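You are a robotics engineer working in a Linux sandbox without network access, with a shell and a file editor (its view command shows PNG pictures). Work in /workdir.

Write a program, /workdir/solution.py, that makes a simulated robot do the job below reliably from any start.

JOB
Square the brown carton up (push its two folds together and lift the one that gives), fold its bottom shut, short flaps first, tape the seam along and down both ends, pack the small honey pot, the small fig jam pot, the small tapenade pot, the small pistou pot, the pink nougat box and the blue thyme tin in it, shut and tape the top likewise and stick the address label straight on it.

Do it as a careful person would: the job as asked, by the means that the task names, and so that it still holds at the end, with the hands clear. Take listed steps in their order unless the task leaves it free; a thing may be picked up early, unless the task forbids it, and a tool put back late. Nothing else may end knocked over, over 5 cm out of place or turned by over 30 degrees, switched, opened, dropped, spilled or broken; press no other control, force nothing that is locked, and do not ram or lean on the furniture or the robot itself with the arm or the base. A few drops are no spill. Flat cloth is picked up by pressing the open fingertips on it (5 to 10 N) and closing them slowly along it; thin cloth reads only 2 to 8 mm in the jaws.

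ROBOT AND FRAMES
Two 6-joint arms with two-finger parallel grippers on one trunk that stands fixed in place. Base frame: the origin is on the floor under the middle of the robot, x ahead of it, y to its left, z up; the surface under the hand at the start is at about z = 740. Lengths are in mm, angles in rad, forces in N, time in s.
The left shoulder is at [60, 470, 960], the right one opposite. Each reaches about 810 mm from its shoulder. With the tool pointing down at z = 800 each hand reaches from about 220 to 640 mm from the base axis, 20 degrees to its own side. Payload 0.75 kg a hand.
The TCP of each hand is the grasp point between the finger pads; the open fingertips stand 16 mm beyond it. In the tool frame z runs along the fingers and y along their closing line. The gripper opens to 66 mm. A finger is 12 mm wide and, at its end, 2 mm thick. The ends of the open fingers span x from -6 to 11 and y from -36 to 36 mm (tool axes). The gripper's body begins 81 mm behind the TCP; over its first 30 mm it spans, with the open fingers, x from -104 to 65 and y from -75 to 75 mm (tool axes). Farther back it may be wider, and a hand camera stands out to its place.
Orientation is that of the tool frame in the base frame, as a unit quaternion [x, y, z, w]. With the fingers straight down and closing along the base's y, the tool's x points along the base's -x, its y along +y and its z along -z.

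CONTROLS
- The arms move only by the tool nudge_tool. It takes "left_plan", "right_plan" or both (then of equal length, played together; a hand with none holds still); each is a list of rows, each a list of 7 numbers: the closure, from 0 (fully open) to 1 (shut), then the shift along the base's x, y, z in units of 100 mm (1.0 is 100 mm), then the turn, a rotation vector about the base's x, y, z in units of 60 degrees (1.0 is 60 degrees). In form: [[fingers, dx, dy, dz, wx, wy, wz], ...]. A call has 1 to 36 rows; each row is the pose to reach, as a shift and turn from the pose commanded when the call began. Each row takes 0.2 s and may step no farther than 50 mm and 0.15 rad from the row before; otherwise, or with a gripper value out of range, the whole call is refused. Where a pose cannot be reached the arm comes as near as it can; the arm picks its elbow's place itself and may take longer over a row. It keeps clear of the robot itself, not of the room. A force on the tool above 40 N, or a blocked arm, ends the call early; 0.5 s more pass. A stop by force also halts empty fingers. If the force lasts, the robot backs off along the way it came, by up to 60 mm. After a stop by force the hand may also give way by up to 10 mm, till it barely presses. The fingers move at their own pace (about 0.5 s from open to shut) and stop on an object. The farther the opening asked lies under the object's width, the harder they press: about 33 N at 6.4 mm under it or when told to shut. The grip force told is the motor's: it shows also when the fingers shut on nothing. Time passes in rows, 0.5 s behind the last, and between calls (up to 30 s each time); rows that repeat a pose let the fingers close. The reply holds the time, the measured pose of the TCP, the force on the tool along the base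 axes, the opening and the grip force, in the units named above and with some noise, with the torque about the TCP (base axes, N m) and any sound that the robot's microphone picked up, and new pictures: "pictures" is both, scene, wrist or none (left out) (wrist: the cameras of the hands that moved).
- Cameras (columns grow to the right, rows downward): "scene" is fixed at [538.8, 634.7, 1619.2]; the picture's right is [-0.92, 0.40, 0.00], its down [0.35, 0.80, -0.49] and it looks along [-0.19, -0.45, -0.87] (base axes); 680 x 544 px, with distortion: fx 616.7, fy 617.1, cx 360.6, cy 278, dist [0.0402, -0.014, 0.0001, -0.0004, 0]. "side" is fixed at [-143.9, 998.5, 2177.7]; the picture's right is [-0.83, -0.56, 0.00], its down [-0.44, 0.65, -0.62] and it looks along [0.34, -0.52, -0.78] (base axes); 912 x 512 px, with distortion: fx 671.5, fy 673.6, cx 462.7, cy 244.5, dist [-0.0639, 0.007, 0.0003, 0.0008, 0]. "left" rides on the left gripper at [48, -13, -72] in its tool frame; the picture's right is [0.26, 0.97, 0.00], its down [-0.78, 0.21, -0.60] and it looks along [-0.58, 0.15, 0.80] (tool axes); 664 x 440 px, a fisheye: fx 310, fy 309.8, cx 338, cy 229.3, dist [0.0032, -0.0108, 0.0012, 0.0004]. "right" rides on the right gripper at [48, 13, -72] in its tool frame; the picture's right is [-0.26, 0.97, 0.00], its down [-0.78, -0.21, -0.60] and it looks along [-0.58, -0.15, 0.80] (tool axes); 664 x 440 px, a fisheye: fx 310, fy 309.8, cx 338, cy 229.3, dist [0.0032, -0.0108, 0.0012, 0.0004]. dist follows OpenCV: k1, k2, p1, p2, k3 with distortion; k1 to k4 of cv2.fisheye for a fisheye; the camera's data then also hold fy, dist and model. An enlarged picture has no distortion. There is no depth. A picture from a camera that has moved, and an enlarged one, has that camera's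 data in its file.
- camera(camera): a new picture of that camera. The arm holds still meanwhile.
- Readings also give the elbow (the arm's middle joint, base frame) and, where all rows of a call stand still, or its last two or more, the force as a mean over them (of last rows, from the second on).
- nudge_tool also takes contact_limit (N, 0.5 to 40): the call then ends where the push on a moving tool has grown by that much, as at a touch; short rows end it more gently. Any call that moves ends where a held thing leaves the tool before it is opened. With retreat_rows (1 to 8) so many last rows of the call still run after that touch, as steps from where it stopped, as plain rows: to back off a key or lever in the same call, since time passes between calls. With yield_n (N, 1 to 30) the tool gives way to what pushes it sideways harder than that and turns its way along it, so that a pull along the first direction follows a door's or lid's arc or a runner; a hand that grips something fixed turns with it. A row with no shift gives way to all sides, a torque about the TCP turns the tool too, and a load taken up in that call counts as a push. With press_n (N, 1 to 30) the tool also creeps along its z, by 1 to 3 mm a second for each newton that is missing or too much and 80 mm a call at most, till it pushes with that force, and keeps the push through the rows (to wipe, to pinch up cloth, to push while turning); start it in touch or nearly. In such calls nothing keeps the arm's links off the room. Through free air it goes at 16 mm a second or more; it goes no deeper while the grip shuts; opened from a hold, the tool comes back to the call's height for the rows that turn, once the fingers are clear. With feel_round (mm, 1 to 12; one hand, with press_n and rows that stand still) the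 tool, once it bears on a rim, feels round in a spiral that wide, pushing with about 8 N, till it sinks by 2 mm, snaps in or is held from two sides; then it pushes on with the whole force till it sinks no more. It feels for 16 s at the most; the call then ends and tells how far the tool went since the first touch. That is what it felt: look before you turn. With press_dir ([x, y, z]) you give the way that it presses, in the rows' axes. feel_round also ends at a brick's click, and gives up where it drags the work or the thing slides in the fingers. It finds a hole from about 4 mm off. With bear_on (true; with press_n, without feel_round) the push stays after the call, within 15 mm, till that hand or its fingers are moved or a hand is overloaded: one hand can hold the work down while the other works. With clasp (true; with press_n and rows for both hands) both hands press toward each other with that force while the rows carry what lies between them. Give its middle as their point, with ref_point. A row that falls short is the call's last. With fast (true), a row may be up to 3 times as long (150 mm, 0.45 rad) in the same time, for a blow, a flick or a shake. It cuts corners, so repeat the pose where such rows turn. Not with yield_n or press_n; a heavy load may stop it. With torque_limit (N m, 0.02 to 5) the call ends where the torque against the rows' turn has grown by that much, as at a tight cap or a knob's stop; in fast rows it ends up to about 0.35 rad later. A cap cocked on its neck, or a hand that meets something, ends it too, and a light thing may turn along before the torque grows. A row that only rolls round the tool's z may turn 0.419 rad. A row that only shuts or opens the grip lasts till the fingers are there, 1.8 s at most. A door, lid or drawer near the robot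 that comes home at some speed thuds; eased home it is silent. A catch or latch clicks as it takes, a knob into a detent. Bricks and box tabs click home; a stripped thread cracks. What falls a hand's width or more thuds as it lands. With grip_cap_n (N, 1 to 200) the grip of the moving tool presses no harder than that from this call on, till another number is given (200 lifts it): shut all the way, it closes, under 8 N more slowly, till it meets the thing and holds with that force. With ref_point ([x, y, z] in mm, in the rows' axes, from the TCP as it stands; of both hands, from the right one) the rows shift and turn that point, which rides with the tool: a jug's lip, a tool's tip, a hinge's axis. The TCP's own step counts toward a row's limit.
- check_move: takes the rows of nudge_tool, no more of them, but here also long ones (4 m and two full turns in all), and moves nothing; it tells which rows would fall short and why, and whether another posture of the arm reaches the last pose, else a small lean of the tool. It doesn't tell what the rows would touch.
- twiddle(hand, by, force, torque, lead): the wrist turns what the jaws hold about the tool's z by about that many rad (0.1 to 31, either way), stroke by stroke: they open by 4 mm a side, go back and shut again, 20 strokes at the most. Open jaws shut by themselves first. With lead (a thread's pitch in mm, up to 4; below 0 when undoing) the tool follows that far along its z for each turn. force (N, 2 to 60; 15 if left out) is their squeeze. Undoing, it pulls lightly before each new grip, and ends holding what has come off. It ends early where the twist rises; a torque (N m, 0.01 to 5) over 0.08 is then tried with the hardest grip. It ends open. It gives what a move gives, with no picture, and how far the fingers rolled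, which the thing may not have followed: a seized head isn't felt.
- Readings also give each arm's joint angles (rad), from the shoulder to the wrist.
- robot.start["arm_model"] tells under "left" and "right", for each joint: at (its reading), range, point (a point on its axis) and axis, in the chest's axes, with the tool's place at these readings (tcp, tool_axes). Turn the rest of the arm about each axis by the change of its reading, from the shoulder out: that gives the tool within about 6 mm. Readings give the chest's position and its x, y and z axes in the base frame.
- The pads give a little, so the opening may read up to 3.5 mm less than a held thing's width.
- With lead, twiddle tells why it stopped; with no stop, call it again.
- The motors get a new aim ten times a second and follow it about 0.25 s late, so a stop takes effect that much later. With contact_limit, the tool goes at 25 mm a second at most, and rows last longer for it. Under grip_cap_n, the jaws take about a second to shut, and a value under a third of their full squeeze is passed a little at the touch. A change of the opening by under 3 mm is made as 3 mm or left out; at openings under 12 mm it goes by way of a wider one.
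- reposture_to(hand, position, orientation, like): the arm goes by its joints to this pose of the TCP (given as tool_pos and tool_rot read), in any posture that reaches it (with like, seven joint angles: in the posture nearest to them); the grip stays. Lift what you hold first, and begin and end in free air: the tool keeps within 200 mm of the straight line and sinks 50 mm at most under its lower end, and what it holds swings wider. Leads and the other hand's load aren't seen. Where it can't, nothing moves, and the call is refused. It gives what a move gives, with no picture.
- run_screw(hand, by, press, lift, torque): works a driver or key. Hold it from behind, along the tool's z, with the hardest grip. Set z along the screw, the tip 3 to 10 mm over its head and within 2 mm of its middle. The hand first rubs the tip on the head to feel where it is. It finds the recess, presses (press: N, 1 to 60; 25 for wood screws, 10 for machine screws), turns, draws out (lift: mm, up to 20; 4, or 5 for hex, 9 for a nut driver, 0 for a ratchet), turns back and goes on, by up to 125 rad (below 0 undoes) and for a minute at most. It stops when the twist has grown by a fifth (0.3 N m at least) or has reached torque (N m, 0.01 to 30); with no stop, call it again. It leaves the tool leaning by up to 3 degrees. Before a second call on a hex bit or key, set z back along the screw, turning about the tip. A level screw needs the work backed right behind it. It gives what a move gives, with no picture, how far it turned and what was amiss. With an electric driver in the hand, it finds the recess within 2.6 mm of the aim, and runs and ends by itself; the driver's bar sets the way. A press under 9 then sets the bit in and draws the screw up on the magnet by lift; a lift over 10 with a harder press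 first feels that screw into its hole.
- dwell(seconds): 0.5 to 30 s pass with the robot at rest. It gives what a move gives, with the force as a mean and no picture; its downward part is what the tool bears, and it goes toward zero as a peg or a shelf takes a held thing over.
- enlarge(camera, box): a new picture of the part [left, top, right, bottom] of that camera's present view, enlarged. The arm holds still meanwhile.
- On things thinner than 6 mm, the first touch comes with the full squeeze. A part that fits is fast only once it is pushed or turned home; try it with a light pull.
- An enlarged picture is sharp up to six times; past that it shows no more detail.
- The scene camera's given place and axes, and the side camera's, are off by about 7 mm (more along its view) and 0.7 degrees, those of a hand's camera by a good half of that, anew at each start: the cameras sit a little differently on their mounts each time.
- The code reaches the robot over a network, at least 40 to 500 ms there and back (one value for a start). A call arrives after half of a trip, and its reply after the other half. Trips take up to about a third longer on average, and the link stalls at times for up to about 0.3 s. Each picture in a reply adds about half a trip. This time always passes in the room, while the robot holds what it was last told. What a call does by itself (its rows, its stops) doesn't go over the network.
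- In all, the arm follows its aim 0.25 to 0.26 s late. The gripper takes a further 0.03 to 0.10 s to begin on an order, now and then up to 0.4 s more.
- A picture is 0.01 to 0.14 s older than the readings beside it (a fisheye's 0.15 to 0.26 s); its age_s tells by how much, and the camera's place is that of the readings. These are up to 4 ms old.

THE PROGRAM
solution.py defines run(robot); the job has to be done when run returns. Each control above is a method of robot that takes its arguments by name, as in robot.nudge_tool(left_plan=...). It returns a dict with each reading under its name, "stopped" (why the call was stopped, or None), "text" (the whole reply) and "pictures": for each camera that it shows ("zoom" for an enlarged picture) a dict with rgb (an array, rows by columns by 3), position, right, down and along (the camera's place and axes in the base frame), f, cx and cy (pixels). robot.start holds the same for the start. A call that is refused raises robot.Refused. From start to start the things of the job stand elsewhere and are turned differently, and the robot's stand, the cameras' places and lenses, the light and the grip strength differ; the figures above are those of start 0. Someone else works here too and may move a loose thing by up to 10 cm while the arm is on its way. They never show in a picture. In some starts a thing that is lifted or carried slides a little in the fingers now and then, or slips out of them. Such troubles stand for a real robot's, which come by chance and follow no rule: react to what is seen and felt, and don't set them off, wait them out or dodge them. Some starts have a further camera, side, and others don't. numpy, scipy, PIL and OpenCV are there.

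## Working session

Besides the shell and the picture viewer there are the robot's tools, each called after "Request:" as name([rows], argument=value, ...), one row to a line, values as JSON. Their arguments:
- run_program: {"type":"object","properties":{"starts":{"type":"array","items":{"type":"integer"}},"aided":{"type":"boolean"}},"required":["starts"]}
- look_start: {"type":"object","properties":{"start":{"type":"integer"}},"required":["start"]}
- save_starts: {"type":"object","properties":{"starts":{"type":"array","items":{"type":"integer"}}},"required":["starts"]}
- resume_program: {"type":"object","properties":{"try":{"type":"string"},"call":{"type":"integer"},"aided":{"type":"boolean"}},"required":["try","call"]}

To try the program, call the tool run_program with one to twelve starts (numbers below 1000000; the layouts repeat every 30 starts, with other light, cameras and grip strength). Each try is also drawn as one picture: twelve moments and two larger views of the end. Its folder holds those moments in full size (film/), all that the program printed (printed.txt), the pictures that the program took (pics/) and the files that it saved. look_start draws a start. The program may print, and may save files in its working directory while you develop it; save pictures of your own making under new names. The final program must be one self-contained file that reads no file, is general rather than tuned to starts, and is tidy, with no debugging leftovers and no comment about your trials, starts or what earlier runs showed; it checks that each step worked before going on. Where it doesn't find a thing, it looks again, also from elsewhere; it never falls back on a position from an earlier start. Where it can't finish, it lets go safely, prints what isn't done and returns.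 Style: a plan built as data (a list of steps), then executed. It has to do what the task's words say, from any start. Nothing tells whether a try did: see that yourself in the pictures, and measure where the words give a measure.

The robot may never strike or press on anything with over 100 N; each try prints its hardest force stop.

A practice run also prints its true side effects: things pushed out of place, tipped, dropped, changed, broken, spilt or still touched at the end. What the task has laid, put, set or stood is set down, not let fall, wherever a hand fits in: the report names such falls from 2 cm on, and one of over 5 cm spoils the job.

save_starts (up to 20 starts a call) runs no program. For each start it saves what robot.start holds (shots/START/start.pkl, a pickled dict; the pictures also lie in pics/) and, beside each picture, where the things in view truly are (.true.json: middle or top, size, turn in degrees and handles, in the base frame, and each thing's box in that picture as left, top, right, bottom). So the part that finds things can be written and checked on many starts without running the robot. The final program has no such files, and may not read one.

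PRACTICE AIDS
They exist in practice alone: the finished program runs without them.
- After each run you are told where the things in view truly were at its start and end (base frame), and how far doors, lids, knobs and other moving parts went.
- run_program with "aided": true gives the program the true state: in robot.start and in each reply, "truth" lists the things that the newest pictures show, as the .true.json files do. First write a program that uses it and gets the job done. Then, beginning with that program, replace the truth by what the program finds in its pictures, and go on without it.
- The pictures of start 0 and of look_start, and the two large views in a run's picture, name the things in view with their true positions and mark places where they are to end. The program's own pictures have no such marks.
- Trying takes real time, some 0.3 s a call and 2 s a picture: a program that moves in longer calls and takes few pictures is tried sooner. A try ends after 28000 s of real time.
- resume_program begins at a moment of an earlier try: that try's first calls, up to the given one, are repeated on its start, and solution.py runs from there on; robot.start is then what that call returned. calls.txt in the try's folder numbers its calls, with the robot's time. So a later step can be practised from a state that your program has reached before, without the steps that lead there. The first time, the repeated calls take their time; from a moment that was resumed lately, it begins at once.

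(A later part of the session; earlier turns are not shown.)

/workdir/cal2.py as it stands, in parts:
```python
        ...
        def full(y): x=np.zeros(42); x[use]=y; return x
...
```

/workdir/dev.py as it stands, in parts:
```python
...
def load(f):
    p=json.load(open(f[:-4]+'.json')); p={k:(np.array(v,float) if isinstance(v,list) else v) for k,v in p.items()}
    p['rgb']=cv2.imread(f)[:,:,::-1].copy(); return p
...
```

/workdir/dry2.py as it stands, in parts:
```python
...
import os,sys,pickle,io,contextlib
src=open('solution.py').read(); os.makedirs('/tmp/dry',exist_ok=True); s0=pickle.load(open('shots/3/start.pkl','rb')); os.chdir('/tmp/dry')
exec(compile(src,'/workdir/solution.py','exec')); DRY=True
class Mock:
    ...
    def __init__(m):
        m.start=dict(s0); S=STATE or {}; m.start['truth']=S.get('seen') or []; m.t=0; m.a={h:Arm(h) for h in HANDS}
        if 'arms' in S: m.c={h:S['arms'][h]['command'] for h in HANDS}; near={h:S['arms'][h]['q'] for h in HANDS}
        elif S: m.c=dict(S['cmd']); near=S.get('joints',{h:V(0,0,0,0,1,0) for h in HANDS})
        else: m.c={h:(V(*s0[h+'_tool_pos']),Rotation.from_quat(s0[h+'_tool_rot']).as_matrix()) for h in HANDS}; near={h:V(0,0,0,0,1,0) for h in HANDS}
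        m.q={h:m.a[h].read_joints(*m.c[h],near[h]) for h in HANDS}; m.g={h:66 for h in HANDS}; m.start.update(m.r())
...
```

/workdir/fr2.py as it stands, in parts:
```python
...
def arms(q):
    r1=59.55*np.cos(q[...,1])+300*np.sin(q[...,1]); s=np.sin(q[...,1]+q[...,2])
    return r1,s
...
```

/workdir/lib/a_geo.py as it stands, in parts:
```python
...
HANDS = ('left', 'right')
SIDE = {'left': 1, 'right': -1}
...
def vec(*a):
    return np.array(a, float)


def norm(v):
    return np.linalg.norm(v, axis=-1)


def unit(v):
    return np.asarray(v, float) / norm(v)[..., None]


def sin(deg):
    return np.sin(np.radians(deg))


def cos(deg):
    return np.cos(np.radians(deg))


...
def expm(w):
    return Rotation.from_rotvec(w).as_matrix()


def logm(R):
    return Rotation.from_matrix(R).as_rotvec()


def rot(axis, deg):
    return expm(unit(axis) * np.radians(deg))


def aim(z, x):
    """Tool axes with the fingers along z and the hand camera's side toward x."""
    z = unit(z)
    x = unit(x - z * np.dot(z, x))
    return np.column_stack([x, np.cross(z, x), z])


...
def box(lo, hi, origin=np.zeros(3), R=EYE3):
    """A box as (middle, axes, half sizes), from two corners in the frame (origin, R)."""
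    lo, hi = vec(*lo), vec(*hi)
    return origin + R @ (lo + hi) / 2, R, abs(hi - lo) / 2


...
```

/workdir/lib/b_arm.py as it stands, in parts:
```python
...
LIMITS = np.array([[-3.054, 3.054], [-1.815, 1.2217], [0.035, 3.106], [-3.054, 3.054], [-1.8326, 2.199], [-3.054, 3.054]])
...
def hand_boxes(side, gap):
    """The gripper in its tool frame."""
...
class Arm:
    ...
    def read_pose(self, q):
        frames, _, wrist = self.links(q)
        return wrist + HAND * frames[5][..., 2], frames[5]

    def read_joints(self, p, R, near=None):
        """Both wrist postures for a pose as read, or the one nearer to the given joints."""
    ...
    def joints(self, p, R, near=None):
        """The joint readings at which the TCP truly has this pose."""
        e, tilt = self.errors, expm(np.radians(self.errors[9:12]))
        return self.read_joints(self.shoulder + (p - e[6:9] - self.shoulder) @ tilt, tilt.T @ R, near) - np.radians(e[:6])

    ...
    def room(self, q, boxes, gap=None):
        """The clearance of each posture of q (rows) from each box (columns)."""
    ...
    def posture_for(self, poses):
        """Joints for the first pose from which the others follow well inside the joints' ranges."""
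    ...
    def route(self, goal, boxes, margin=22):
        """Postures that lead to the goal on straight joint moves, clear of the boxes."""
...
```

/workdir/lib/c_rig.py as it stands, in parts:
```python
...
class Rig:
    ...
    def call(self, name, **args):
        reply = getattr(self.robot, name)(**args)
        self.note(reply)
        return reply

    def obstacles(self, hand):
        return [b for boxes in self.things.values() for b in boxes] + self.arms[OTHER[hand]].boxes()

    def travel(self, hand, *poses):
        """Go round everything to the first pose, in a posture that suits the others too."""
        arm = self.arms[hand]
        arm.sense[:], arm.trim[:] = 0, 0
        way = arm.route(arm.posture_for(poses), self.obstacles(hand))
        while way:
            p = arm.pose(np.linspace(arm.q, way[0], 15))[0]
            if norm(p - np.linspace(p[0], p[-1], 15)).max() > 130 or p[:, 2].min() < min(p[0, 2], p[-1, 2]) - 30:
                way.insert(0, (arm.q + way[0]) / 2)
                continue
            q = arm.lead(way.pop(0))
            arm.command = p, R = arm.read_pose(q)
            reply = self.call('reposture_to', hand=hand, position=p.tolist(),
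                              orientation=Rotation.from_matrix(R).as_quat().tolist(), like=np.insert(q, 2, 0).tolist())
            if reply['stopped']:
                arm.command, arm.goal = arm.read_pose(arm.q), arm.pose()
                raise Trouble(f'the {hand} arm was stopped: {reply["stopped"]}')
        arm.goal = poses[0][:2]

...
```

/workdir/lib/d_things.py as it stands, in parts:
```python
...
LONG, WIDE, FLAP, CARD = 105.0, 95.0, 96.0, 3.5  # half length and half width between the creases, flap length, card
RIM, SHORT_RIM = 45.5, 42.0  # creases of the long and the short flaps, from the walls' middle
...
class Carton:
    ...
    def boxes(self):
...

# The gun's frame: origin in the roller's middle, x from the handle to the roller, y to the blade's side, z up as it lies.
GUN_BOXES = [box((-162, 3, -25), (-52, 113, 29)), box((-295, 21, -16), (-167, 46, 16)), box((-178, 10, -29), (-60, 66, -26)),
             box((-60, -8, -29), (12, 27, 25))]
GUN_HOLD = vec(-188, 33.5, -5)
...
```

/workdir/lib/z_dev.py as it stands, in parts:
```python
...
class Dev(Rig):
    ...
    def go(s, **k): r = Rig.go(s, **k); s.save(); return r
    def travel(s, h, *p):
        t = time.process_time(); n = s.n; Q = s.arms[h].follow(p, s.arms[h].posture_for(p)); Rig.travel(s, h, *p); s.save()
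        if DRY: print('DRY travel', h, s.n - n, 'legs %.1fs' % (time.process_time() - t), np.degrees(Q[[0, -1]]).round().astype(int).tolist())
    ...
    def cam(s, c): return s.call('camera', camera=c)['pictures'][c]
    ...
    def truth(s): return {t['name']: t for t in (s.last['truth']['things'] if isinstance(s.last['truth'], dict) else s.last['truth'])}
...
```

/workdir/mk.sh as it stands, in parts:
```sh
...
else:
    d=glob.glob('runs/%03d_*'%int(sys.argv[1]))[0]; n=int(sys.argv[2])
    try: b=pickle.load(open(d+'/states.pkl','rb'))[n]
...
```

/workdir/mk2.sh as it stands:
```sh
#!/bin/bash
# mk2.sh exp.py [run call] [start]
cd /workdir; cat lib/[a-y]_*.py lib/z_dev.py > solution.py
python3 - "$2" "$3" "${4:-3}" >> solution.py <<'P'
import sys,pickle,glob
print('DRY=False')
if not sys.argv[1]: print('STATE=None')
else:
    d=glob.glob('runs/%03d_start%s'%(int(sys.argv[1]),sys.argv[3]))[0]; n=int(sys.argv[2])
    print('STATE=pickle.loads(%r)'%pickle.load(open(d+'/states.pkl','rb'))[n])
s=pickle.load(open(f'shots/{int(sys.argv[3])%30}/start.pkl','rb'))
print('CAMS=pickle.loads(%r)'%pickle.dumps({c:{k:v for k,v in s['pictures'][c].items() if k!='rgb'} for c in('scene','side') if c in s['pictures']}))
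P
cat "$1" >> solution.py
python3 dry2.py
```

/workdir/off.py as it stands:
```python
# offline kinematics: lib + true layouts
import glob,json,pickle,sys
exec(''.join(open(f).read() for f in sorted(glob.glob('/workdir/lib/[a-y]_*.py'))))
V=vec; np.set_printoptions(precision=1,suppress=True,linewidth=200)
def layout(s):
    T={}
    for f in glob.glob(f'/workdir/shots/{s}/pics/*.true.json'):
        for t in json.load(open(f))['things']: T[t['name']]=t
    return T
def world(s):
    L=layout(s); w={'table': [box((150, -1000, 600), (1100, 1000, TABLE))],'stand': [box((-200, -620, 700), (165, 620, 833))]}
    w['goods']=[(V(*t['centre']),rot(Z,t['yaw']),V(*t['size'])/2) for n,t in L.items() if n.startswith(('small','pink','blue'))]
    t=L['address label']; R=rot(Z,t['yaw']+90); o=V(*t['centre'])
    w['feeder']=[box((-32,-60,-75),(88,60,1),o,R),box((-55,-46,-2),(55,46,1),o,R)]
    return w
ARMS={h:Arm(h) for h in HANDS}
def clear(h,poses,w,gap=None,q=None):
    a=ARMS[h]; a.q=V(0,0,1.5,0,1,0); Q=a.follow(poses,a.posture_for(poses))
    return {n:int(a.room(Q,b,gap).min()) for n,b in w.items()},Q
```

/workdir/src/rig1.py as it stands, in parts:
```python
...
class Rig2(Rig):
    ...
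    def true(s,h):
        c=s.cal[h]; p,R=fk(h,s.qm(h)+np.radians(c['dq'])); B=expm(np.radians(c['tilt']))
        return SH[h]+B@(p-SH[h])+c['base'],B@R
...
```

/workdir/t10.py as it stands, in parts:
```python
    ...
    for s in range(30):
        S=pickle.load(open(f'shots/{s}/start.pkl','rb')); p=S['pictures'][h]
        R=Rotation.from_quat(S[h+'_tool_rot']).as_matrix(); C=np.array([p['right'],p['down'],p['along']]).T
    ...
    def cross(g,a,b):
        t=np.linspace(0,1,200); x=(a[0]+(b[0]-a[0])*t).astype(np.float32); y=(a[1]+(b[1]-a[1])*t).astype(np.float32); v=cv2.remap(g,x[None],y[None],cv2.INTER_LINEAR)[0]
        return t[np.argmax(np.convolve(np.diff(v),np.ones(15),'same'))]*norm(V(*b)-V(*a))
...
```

View /workdir/v/a.png

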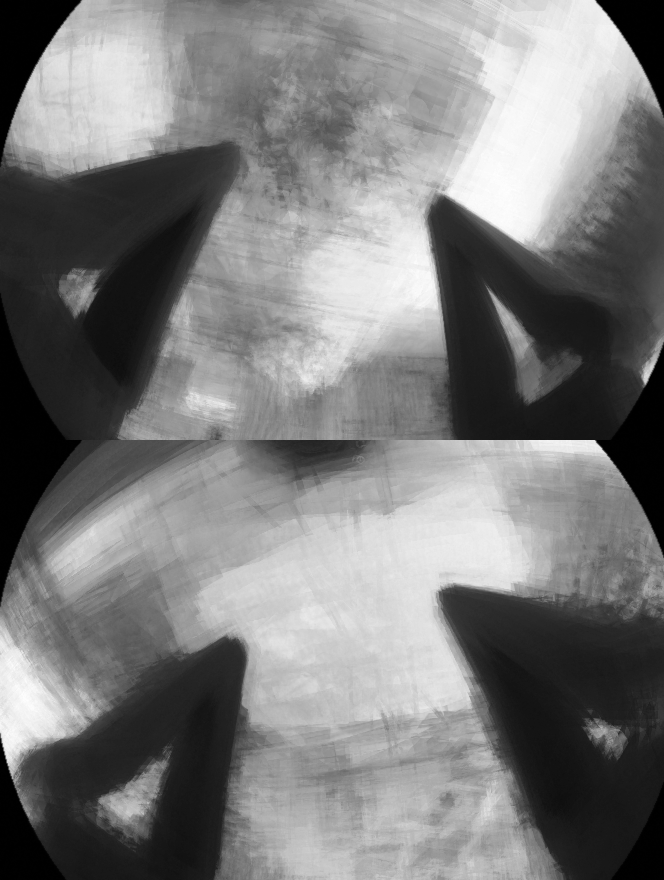

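```bash
cd /workdir
cat > lib/e_sight.py <<'E'


# ---------------------------------------------------------------- pictures from the hands' cameras

def cast(origin, rays, boxes):
    """How far each ray goes until it meets one of the boxes."""
    best = np.full(len(rays), np.inf)
    for middle, axes, half in boxes:
        o, d = (origin - middle) @ axes, rays @ axes + 1e-9
        a, b = (-half - o) / d, (half - o) / d
        enter, leave = np.minimum(a, b).max(1), np.maximum(a, b).min(1)
        best = np.where((enter < leave) & (enter > 0), np.minimum(enter, best), best)
    return best


def sample(image, uv):
    flat = uv.reshape(-1, 1, 2).astype(np.float32)
    parts = [cv2.remap(image, flat[k:k + 30000], None, cv2.INTER_LINEAR) for k in range(0, len(flat), 30000)]
    return np.concatenate(parts).reshape(uv.shape[:-1] + image.shape[2:])


class View:
    """A fisheye picture, the joint readings that go with it, and which of its pixels the robot does not hide."""

    def __init__(self, arm, other, picture):
        self.arm, self.q = arm, arm.q
        p, R = arm.read_pose(arm.q)
        self.mount = R.T @ (picture['position'] - p), R.T @ np.array([picture[k] for k in ('right', 'down', 'along')]).T
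        self.focus, self.centre, self.dist = vec(picture['f'], picture['fy']), vec(picture['cx'], picture['cy']), picture['dist']
        self.rgb = cv2.GaussianBlur(picture['rgb'].astype(np.float32), (0, 0), .7)
        self.camera = self.pose()
        rows, columns = self.rgb.shape[:2]
        uv = np.stack(np.meshgrid(np.arange(1.5, columns, 4), np.arange(1.5, rows, 4)), -1)
        p, R = arm.pose()
        fingers = [(p + R @ c, R, half + 1.5) for name, (c, _, half) in hand_boxes(arm.side, arm.gap).items() if 'finger' in name]
        clear = np.isinf(cast(self.camera[0], self.rays(uv.reshape(-1, 2)), fingers + other.boxes())).reshape(uv.shape[:2])
        clear &= norm(uv - self.centre) < 1.04 * self.focus[0]
        self.free = cv2.resize(clear.astype(np.float32), (columns, rows), interpolation=cv2.INTER_NEAREST)

    def pose(self, errors=None):
        e = self.arm.errors if errors is None else errors
        p, R = self.arm.pose(self.q, e)
        return p + R @ (self.mount[0] + e[12:15]), R @ expm(np.radians(e[15:18])) @ self.mount[1]

    def stretch(self, angle):
        return 1 + sum(k * np.minimum(angle, 1.3) ** (2 * n + 2) for n, k in enumerate(self.dist))

    def project(self, points, camera=None):
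        origin, axes = camera or self.camera
        d = (points - origin) @ axes
        r = norm(d[..., :2]) + 1e-9
        angle = np.arctan2(r, d[..., 2])
        return self.centre + self.focus * d[..., :2] * (angle * self.stretch(angle) / r)[..., None]

    def rays(self, uv):
        xy = (uv - self.centre) / self.focus
        r = angle = norm(xy) + 1e-9
        for _ in range(5):
            angle = r / self.stretch(angle)
        return np.column_stack([xy * (np.sin(angle) / r)[:, None], np.cos(angle)]) @ self.camera[1].T
E
cat >> lib/d_things.py <<'E'
E
python3 - <<'E'
import re
s=open('/workdir/lib/d_things.py').read()
s=s.replace('''

# The gun's frame''','''

def tube_panels(origin, axes, angle):
    """The carton's walls and flaps as it lies on its front wall, opened by an angle; x runs from its bottom to its top."""
    side = 2 * WIDE * vec(0, -cos(angle), sin(angle))
    a, b = vec(0, LONG, CARD), vec(0, -LONG, CARD)
    corners, parts = [a, b, b + side, a + side, a], []
    for k, (a, b) in enumerate(zip(corners, corners[1:])):
        A = axes @ np.column_stack([X, unit(b - a), np.cross(X, unit(b - a))])
        middle, half, rim = origin + axes @ (a + b) / 2 + A[:, 2] * CARD / 2, norm(b - a) / 2, (RIM, SHORT_RIM)[k % 2]
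        parts.append((middle, A, vec(rim, half, CARD / 2)))
        parts += [(middle + A[:, 0] * s * (rim + FLAP / 2), A, vec(FLAP / 2, half - 4, CARD / 2)) for s in (-1, 1)]
    return parts


# The gun's frame''')
open('/workdir/lib/d_things.py','w').write(s)
E
cat > t11.py <<'E'
# choose calibration views
from off import *
S=pickle.load(open('shots/3/start.pkl','rb')); a=ARMS['left']; b=ARMS['right']; b.q=V(0,-.5,1.2,0,1.2,0); b.gap=66
R0=Rotation.from_quat(S['left_tool_rot']).as_matrix(); a.q=a.read_joints(V(*S['left_tool_pos']),R0,V(0,0,0,0,1,0)); a.gap=66
v=View(a,b,S['pictures']['left']); m=v.mount
W=[]
for r in (50,51,55,56,57,58,60,61):
    for n,s in pickle.load(open(glob.glob('runs/%03d_*'%r)[0]+'/states.pkl','rb')).items():
        for h,d in pickle.loads(s)['arms'].items(): W.append(d['q'])
W=np.unique(np.round(np.array(W),1),axis=0); print(len(W),np.degrees(W.min(0)),np.degrees(W.max(0)))
pri=np.r_[1,1,1,2,2,4,[4]*3,[.4]*3,[.5]*3,[.25]*3]
def tipj(q):
    f=lambda e:(lambda p,R:p+16*R[...,2])(*a.pose(q,e)); return np.stack([(f(e*.01)-f(e*0))/.01 for e in np.eye(18)],-1)
JW=tipj(W); C=np.einsum('nia,nib->ab',JW,JW)/len(W)
t=np.linspace(-1,1,25); pts=np.vstack([np.c_[t*141,t*0+s*200,t*0] for s in(-1,1)]+[np.c_[t*0+s*141,t*200,t*0] for s in(-1,1)]); tan=np.repeat([X,X,Y,Y],25,0)
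def pose_for(c,az,el,d,roll):
    u=V(cos(el)*cos(az),cos(el)*sin(az),sin(el)); A=aim(-u,Z)@rot(Z,roll); R=A@rot(Y,24); return c+u*d-R@V(48,0,-72),R
obst=[box((150,-1000,600),(1100,1000,820)),box((-200,-620,700),(165,620,833)),box((620,-400,740),(900,400,1020)),box((-290,-60,833),(-180,60,1700))]
rng=np.random.default_rng(1); cand=[]
cs=[V(420,20,745),V(360,-30,745),V(480,30,745),V(450,-50,745)]
while len(cand)<500:
    x=(rng.integers(4,22)*10,rng.integers(7,17)*5,rng.integers(26,42)*10,rng.integers(-12,12)*15); br=rng.integers(2)
    try: Q=np.array([a.joints(*pose_for(c,*x))[br] for c in cs])
    except Trouble: continue
    if np.minimum(Q-LIMITS[:,0],LIMITS[:,1]-Q).min()<.25 or Q[:,2].min()<.75 or abs(Q[:,4]).min()<.35 or a.room(Q,obst).min()<45: continue
    v.q=Q[0]; P=pts+cs[0]; uv=v.project(P,v.pose()); T=unit(v.project(P+tan,v.pose())-uv); N=T[:,::-1]*[1,-1]; ok=sample(v.free,uv)>.9
    if ok.sum()<45: continue
    o,A=v.pose(); f=lambda d:((v.project(P,(o+d[:3],expm(np.radians(d[3:]))@A))-uv)*N).sum(1)[ok]
    J=np.array([f(e*.01)/.01 for e in np.eye(6)]).T; cov=np.linalg.inv(J.T@J/1.2**2+1e-6*np.eye(6))+np.diag([.4,.4,.4,.08,.08,.08])**2
    K=np.array([np.r_[v.pose(e*.01)[0]-o,np.degrees(logm(v.pose(e*.01)[1]@A.T))]/.01 for e in np.eye(18)]).T
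    cand.append((x,br,Q[0],K.T@np.linalg.inv(cov)@K,ok.sum()))
for n in (4,5,6,8):
    sel=list(range(n)); cost=lambda s:np.sqrt(np.trace(C@np.linalg.inv(np.diag(1/pri**2)+sum(cand[i][3] for i in s))))
    for it in range(4):
        for k in range(n): sel[k]=min(range(len(cand)),key=lambda i:cost(sel[:k]+[i]+sel[k+1:]))
    print(n,round(cost(sel),2))
    for i in sel: print('   ',[int(t) for t in cand[i][0]],cand[i][1],np.degrees(cand[i][2]).round(),cand[i][4])
E
python3 t11.py
```

```text
214 [ -17.2  -11.5   45.8 -126.1  -80.2 -160.4] [ 85.9  68.8 143.2 143.2 108.9 131.8]
4 1.07
    [80, 35, 400, -75] 1 [  3.  16. 122. -95. -59. -70.] 89
    [200, 35, 390, 90] 1 [ 95.  38.  79. 118. -74.  38.] 100
    [150, 35, 400, 150] 0 [ 72. -13. 137. -30.  26.  91.] 70
    [110, 40, 340, 120] 0 [ 22.  12. 115.  51.  57. -28.] 75
5 0.96
    [80, 35, 400, -75] 1 [  3.  16. 122. -95. -59. -70.] 89
    [200, 35, 390, 90] 0 [  95.   38.   79.  -62.   74. -142.] 100
    [90, 40, 390, 165] 1 [  20.   14.   98. -151.  -68.  111.] 72
    [110, 40, 340, 120] 0 [ 22.  12. 115.  51.  57. -28.] 75
    [130, 35, 410, -105] 1 [  81.  -13.  147.  104.  -45. -154.] 83
6 0.9
    [80, 35, 400, -75] 1 [  3.  16. 122. -95. -59. -70.] 89
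    [200, 35, 390, 90] 0 [  95.   38.   79.  -62.   74. -142.] 100
    [120, 45, 390, 15] 0 [ 25.  -8. 152. 119.  45.  23.] 78
    [130, 35, 410, -105] 1 [  81.  -13.  147.  104.  -45. -154.] 83
    [90, 40, 390, 165] 1 [  20.   14.   98. -151.  -68.  111.] 72
    [140, 55, 260, 150] 0 [49. 21. 95. 13. 49. 28.] 53
8 0.8
    [80, 35, 400, -75] 1 [  3.  16. 122. -95. -59. -70.] 89
    [200, 35, 390, 90] 0 [  95.   38.   79.  -62.   74. -142.] 100
    [120, 35, 410, -90] 1 [  63.  -19.  158.   65.  -30. -150.] 79
    [110, 40, 340, 120] 0 [ 22.  12. 115.  51.  57. -28.] 75
    [80, 35, 400, -75] 1 [  3.  16. 122. -95. -59. -70.] 89
    [160, 35, 360, 150] 0 [ 77.   1. 127. -44.  30. 116.] 72
    [200, 35, 390, 90] 1 [ 95.  38.  79. 118. -74.  38.] 100
    [110, 40, 340, 120] 0 [ 22.  12. 115.  51.  57. -28.] 75
```

```bash
cd /workdir && cat > exp/e34.py <<'E'
def run(robot):
    g=Dev(robot); L=[]
    for a in g.arms.values(): a.errors=np.zeros(18); a.goal=a.pose()
    g.things={'table':[box((150,-1000,600),(1100,1000,830))],'stand':g.things['stand'],'card':[box((620,-400,740),(900,400,1020))]}
    T=g.truth(); k=T['brown carton']; c=V(*k['centre'])+rot(Z,k['yaw'])@V(95,0,0)
    def snap(h,tag,pic=None):
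        if pic is None: g.call('dwell',seconds=.5); pic=g.cam(h)
        L.append(dict(h=h,tag=tag,pic={**pic,'rgb':cv2.imencode('.png',pic['rgb'])[1]},q={x:g.arms[x].q for x in HANDS},gap={x:g.arms[x].gap for x in HANDS},truth=g.truth()))
        pickle.dump(L,open('views.pkl','wb'))
    def pose_for(h,c,az,el,d,roll):
        s=SIDE[h]; u=V(cos(el)*cos(az),s*cos(el)*sin(az),sin(el)); R=aim(-u,Z)@rot(Z,roll*s)@rot(Y,24); return c+u*d-R@V(48,0,-72),R
    def visit(h,c,x,br,tag):
        a=g.arms[h]; w=pose_for(h,c,*x); a.posture_for=lambda p:a.joints(*w)[br]
        try: g.travel(h,w)
        except (Trouble,robot.Refused) as e: print('DRY no',h,x,e); return
        snap(h,tag)
    for h in HANDS: snap(h,'start',robot.start['pictures'][h])
    for h in ('right','left'):
        for x,br in (((140,55,260,150),0),((200,35,390,90),0),((110,40,340,120),0),((120,45,390,15),0),((130,35,410,-105),1),((80,35,400,-75),1),((90,40,390,165),1)): visit(h,c,x,br,'cal')
        for x,br in (((130,65,300,0),0),((160,62,300,180),0),((100,50,280,-140),0)): visit(h,c,x,br,'val')
        t=V(400,400,770) if h=='left' else V(470,-350,790)
        for x in ((180,80,290,180),(180,72,300,90),(100,70,300,180)): visit(h,t,x,0,'side')
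E
./mk2.sh exp/e34.py
```

```text
Traceback (most recent call last):
  File "/workdir/dry2.py", line 33, in <module>
    with contextlib.redirect_stdout(b): M=Mock(); run(M)
                                                  ~~~^^^
  File "/workdir/solution.py", line 580, in run
    T=g.truth(); k=T['brown carton']; c=V(*k['centre'])+rot(Z,k['yaw'])@V(95,0,0)
                   ~^^^^^^^^^^^^^^^^
KeyError: 'brown carton'
```

```bash
cd /workdir && python3 - <<'E'
s=open('dry2.py').read()
s=s.replace("s0=pickle.load(open('shots/3/start.pkl','rb'));","SN=int(sys.argv[1]) if len(sys.argv)>1 else 3; s0=pickle.load(open(f'shots/{SN%30}/start.pkl','rb')); import glob,json; LAY={t['name']:t for f in glob.glob(f'shots/{SN%30}/pics/*.true.json') for t in json.load(open(f))['things']};")
s=s.replace("S.get('seen') or []","S.get('seen') or list(LAY.values())")
open('dry2.py','w').write(s)
s=open('mk2.sh').read().replace('python3 dry2.py','python3 dry2.py ${4:-3}'); open('mk2.sh','w').write(s)
E
./mk2.sh exp/e34.py | cut -c1-120; python3 dry2.py 28 | grep -v travel; python3 dry2.py 6 | grep -v travel
```

```text
                                                                                ~~~~~^^^^^^^^^^^^^^^^
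  File "/workdir/solution.py", line 589, in visit
    try: g.travel(h,w)
         ~~~~~~~~^^^^^
  File "/workdir/solution.py", line 546, in travel
    t = time.process_time(); n = s.n; Q = s.arms[h].follow(p, s.arms[h].posture_for(p)); Rig.travel(s, h, *p); s.save()
                                                                                                               ~~~~~~^^
  File "/workdir/solution.py", line 541, in save
    s.log[s.n] = pickle.dumps(dict(seen=s.last.get('truth'), arms={h: a.__dict__ for h, a in s.arms.items()}, things=s.t
                 ~~~~~~~~~~~~^^^^^^^^^^^^^^^^^^^^^^^^^^^^^^^^^^^^^^^^^^^^^^^^^^^^^^^^^^^^^^^^^^^^^^^^^^^^^^^^^^^^^^^^^^^
AttributeError: Can't get local object 'run.<locals>.visit.<locals>.<lambda>'


                                                                                ~~~~~^^^^^^^^^^^^^^^^
  File "/workdir/solution.py", line 589, in visit
         ~~~~~~~~^^^^^
                                                                                                               ~~~~~~^^
  File "/workdir/solution.py", line 541, in save
    s.log[s.n] = pickle.dumps(dict(seen=s.last.get('truth'), arms={h: a.__dict__ for h, a in s.arms.items()}, things=s.things, m=s.m, n=s.n))
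                 ~~~~~~~~~~~~^^^^^^^^^^^^^^^^^^^^^^^^^^^^^^^^^^^^^^^^^^^^^^^^^^^^^^^^^^^^^^^^^^^^^^^^^^^^^^^^^^^^^^^^^^^^^^^^^^^^^^^^^^^^^^^^
AttributeError: Can't get local object 'run.<locals>.visit.<locals>.<lambda>'


                                                                                ~~~~~^^^^^^^^^^^^^^^^
  File "/workdir/solution.py", line 589, in visit
         ~~~~~~~~^^^^^
                                                                                                               ~~~~~~^^
  File "/workdir/solution.py", line 541, in save
    s.log[s.n] = pickle.dumps(dict(seen=s.last.get('truth'), arms={h: a.__dict__ for h, a in s.arms.items()}, things=s.things, m=s.m, n=s.n))
                 ~~~~~~~~~~~~^^^^^^^^^^^^^^^^^^^^^^^^^^^^^^^^^^^^^^^^^^^^^^^^^^^^^^^^^^^^^^^^^^^^^^^^^^^^^^^^^^^^^^^^^^^^^^^^^^^^^^^^^^^^^^^^
AttributeError: Can't get local object 'run.<locals>.visit.<locals>.<lambda>'
```

```bash
cd /workdir && python3 - <<'E'
s=open('lib/c_rig.py').read()
s=s.replace("def travel(self, hand, *poses):","def travel(self, hand, *poses, wrist=None):")
s=s.replace("way = arm.route(arm.posture_for(poses), self.obstacles(hand))","goal = arm.posture_for(poses) if wrist is None else arm.joints(*poses[0][:2])[wrist]\n        way = arm.route(goal, self.obstacles(hand))")
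open('lib/c_rig.py','w').write(s)
s=open('lib/z_dev.py').read()
s=s.replace("def travel(s, h, *p):","def travel(s, h, *p, **k):").replace("Rig.travel(s, h, *p)","Rig.travel(s, h, *p, **k)")
open('lib/z_dev.py','w').write(s)
s=open('exp/e34.py').read()
s=s.replace("; a.posture_for=lambda p:a.joints(*w)[br]","").replace("g.travel(h,w)","g.travel(h,w,wrist=br)")
open('exp/e34.py','w').write(s)
E
./mk2.sh exp/e34.py | cut -c1-70; python3 dry2.py 28 | grep -v travel; python3 dry2.py 6 | grep -v travel
```

```text
dry ok, 105 s
travel right 1 legs 0.0s [[51, 31, 80, 11, 54, 32], [51, 31, 80, 11, 5
travel right 2 legs 0.0s [[93, 48, 61, 119, -76, 29], [93, 48, 61, 119
travel right 2 legs 0.1s [[28, 18, 106, 51, 56, -22], [28, 18, 106, 51
travel right 1 legs 0.0s [[34, -1, 144, 129, 40, 19], [34, -1, 144, 12
travel right 2 legs 0.0s [[79, -3, 138, 102, -44, -155], [79, -3, 138,
travel right 2 legs 0.0s [[11, 20, 116, -91, -53, -67], [11, 20, 116, 
travel right 1 legs 0.0s [[25, 20, 88, 29, 69, -63], [25, 20, 88, 29, 
travel right 1 legs 0.0s [[55, 14, 112, -33, 6, -144], [55, 14, 112, -
travel right 1 legs 0.0s [[59, 42, 49, -2, 86, 39], [59, 42, 49, -2, 8
travel right 1 legs 0.0s [[49, 22, 95, -4, 37, -63], [49, 22, 95, -4, 
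travel right 1 legs 0.0s [[15, 19, 77, 4, 97, 15], [15, 19, 77, 4, 97,
travel right 1 legs 0.0s [[5, -10, 119, 28, 54, 78], [5, -10, 119, 28,
travel right 1 legs 0.0s [[11, 10, 89, -4, 82, -69], [11, 10, 89, -4, 
travel left 1 legs 0.0s [[46, 23, 94, 14, 50, 25], [46, 23, 94, 14, 50
travel left 2 legs 0.0s [[93, 36, 83, 116, -71, 39], [93, 36, 83, 116,
travel left 2 legs 0.0s [[20, 14, 111, 50, 59, -29], [20, 14, 111, 50,
travel left 1 legs 0.0s [[20, -5, 149, 114, 48, 24], [20, -5, 149, 114
travel left 2 legs 0.0s [[75, -14, 149, 99, -41, -154], [75, -14, 149,
travel left 2 legs 0.0s [[1, 19, 117, -97, -60, -69], [1, 19, 117, -97
travel left 1 legs 0.0s [[17, 17, 94, 29, 70, -71], [17, 17, 94, 29, 7
travel left 2 legs 0.0s [[49, 7, 122, -149, -2, -32], [49, 7, 122, -14
travel left 1 legs 0.0s [[55, 30, 71, -2, 76, 35], [55, 30, 71, -2, 76
travel left 1 legs 0.0s [[43, 15, 106, 0, 33, -72], [43, 15, 106, 0, 3
travel left 1 legs 0.0s [[11, 5, 101, 3, 87, 10], [11, 5, 101, 3, 87, 
travel left 1 legs 0.0s [[-7, -22, 134, 31, 57, 65], [-7, -22, 134, 31
travel left 1 legs 0.0s [[4, -3, 109, -4, 74, -75], [4, -3, 109, -4, 7
dry ok, 105 s
dry ok, 108 s
```

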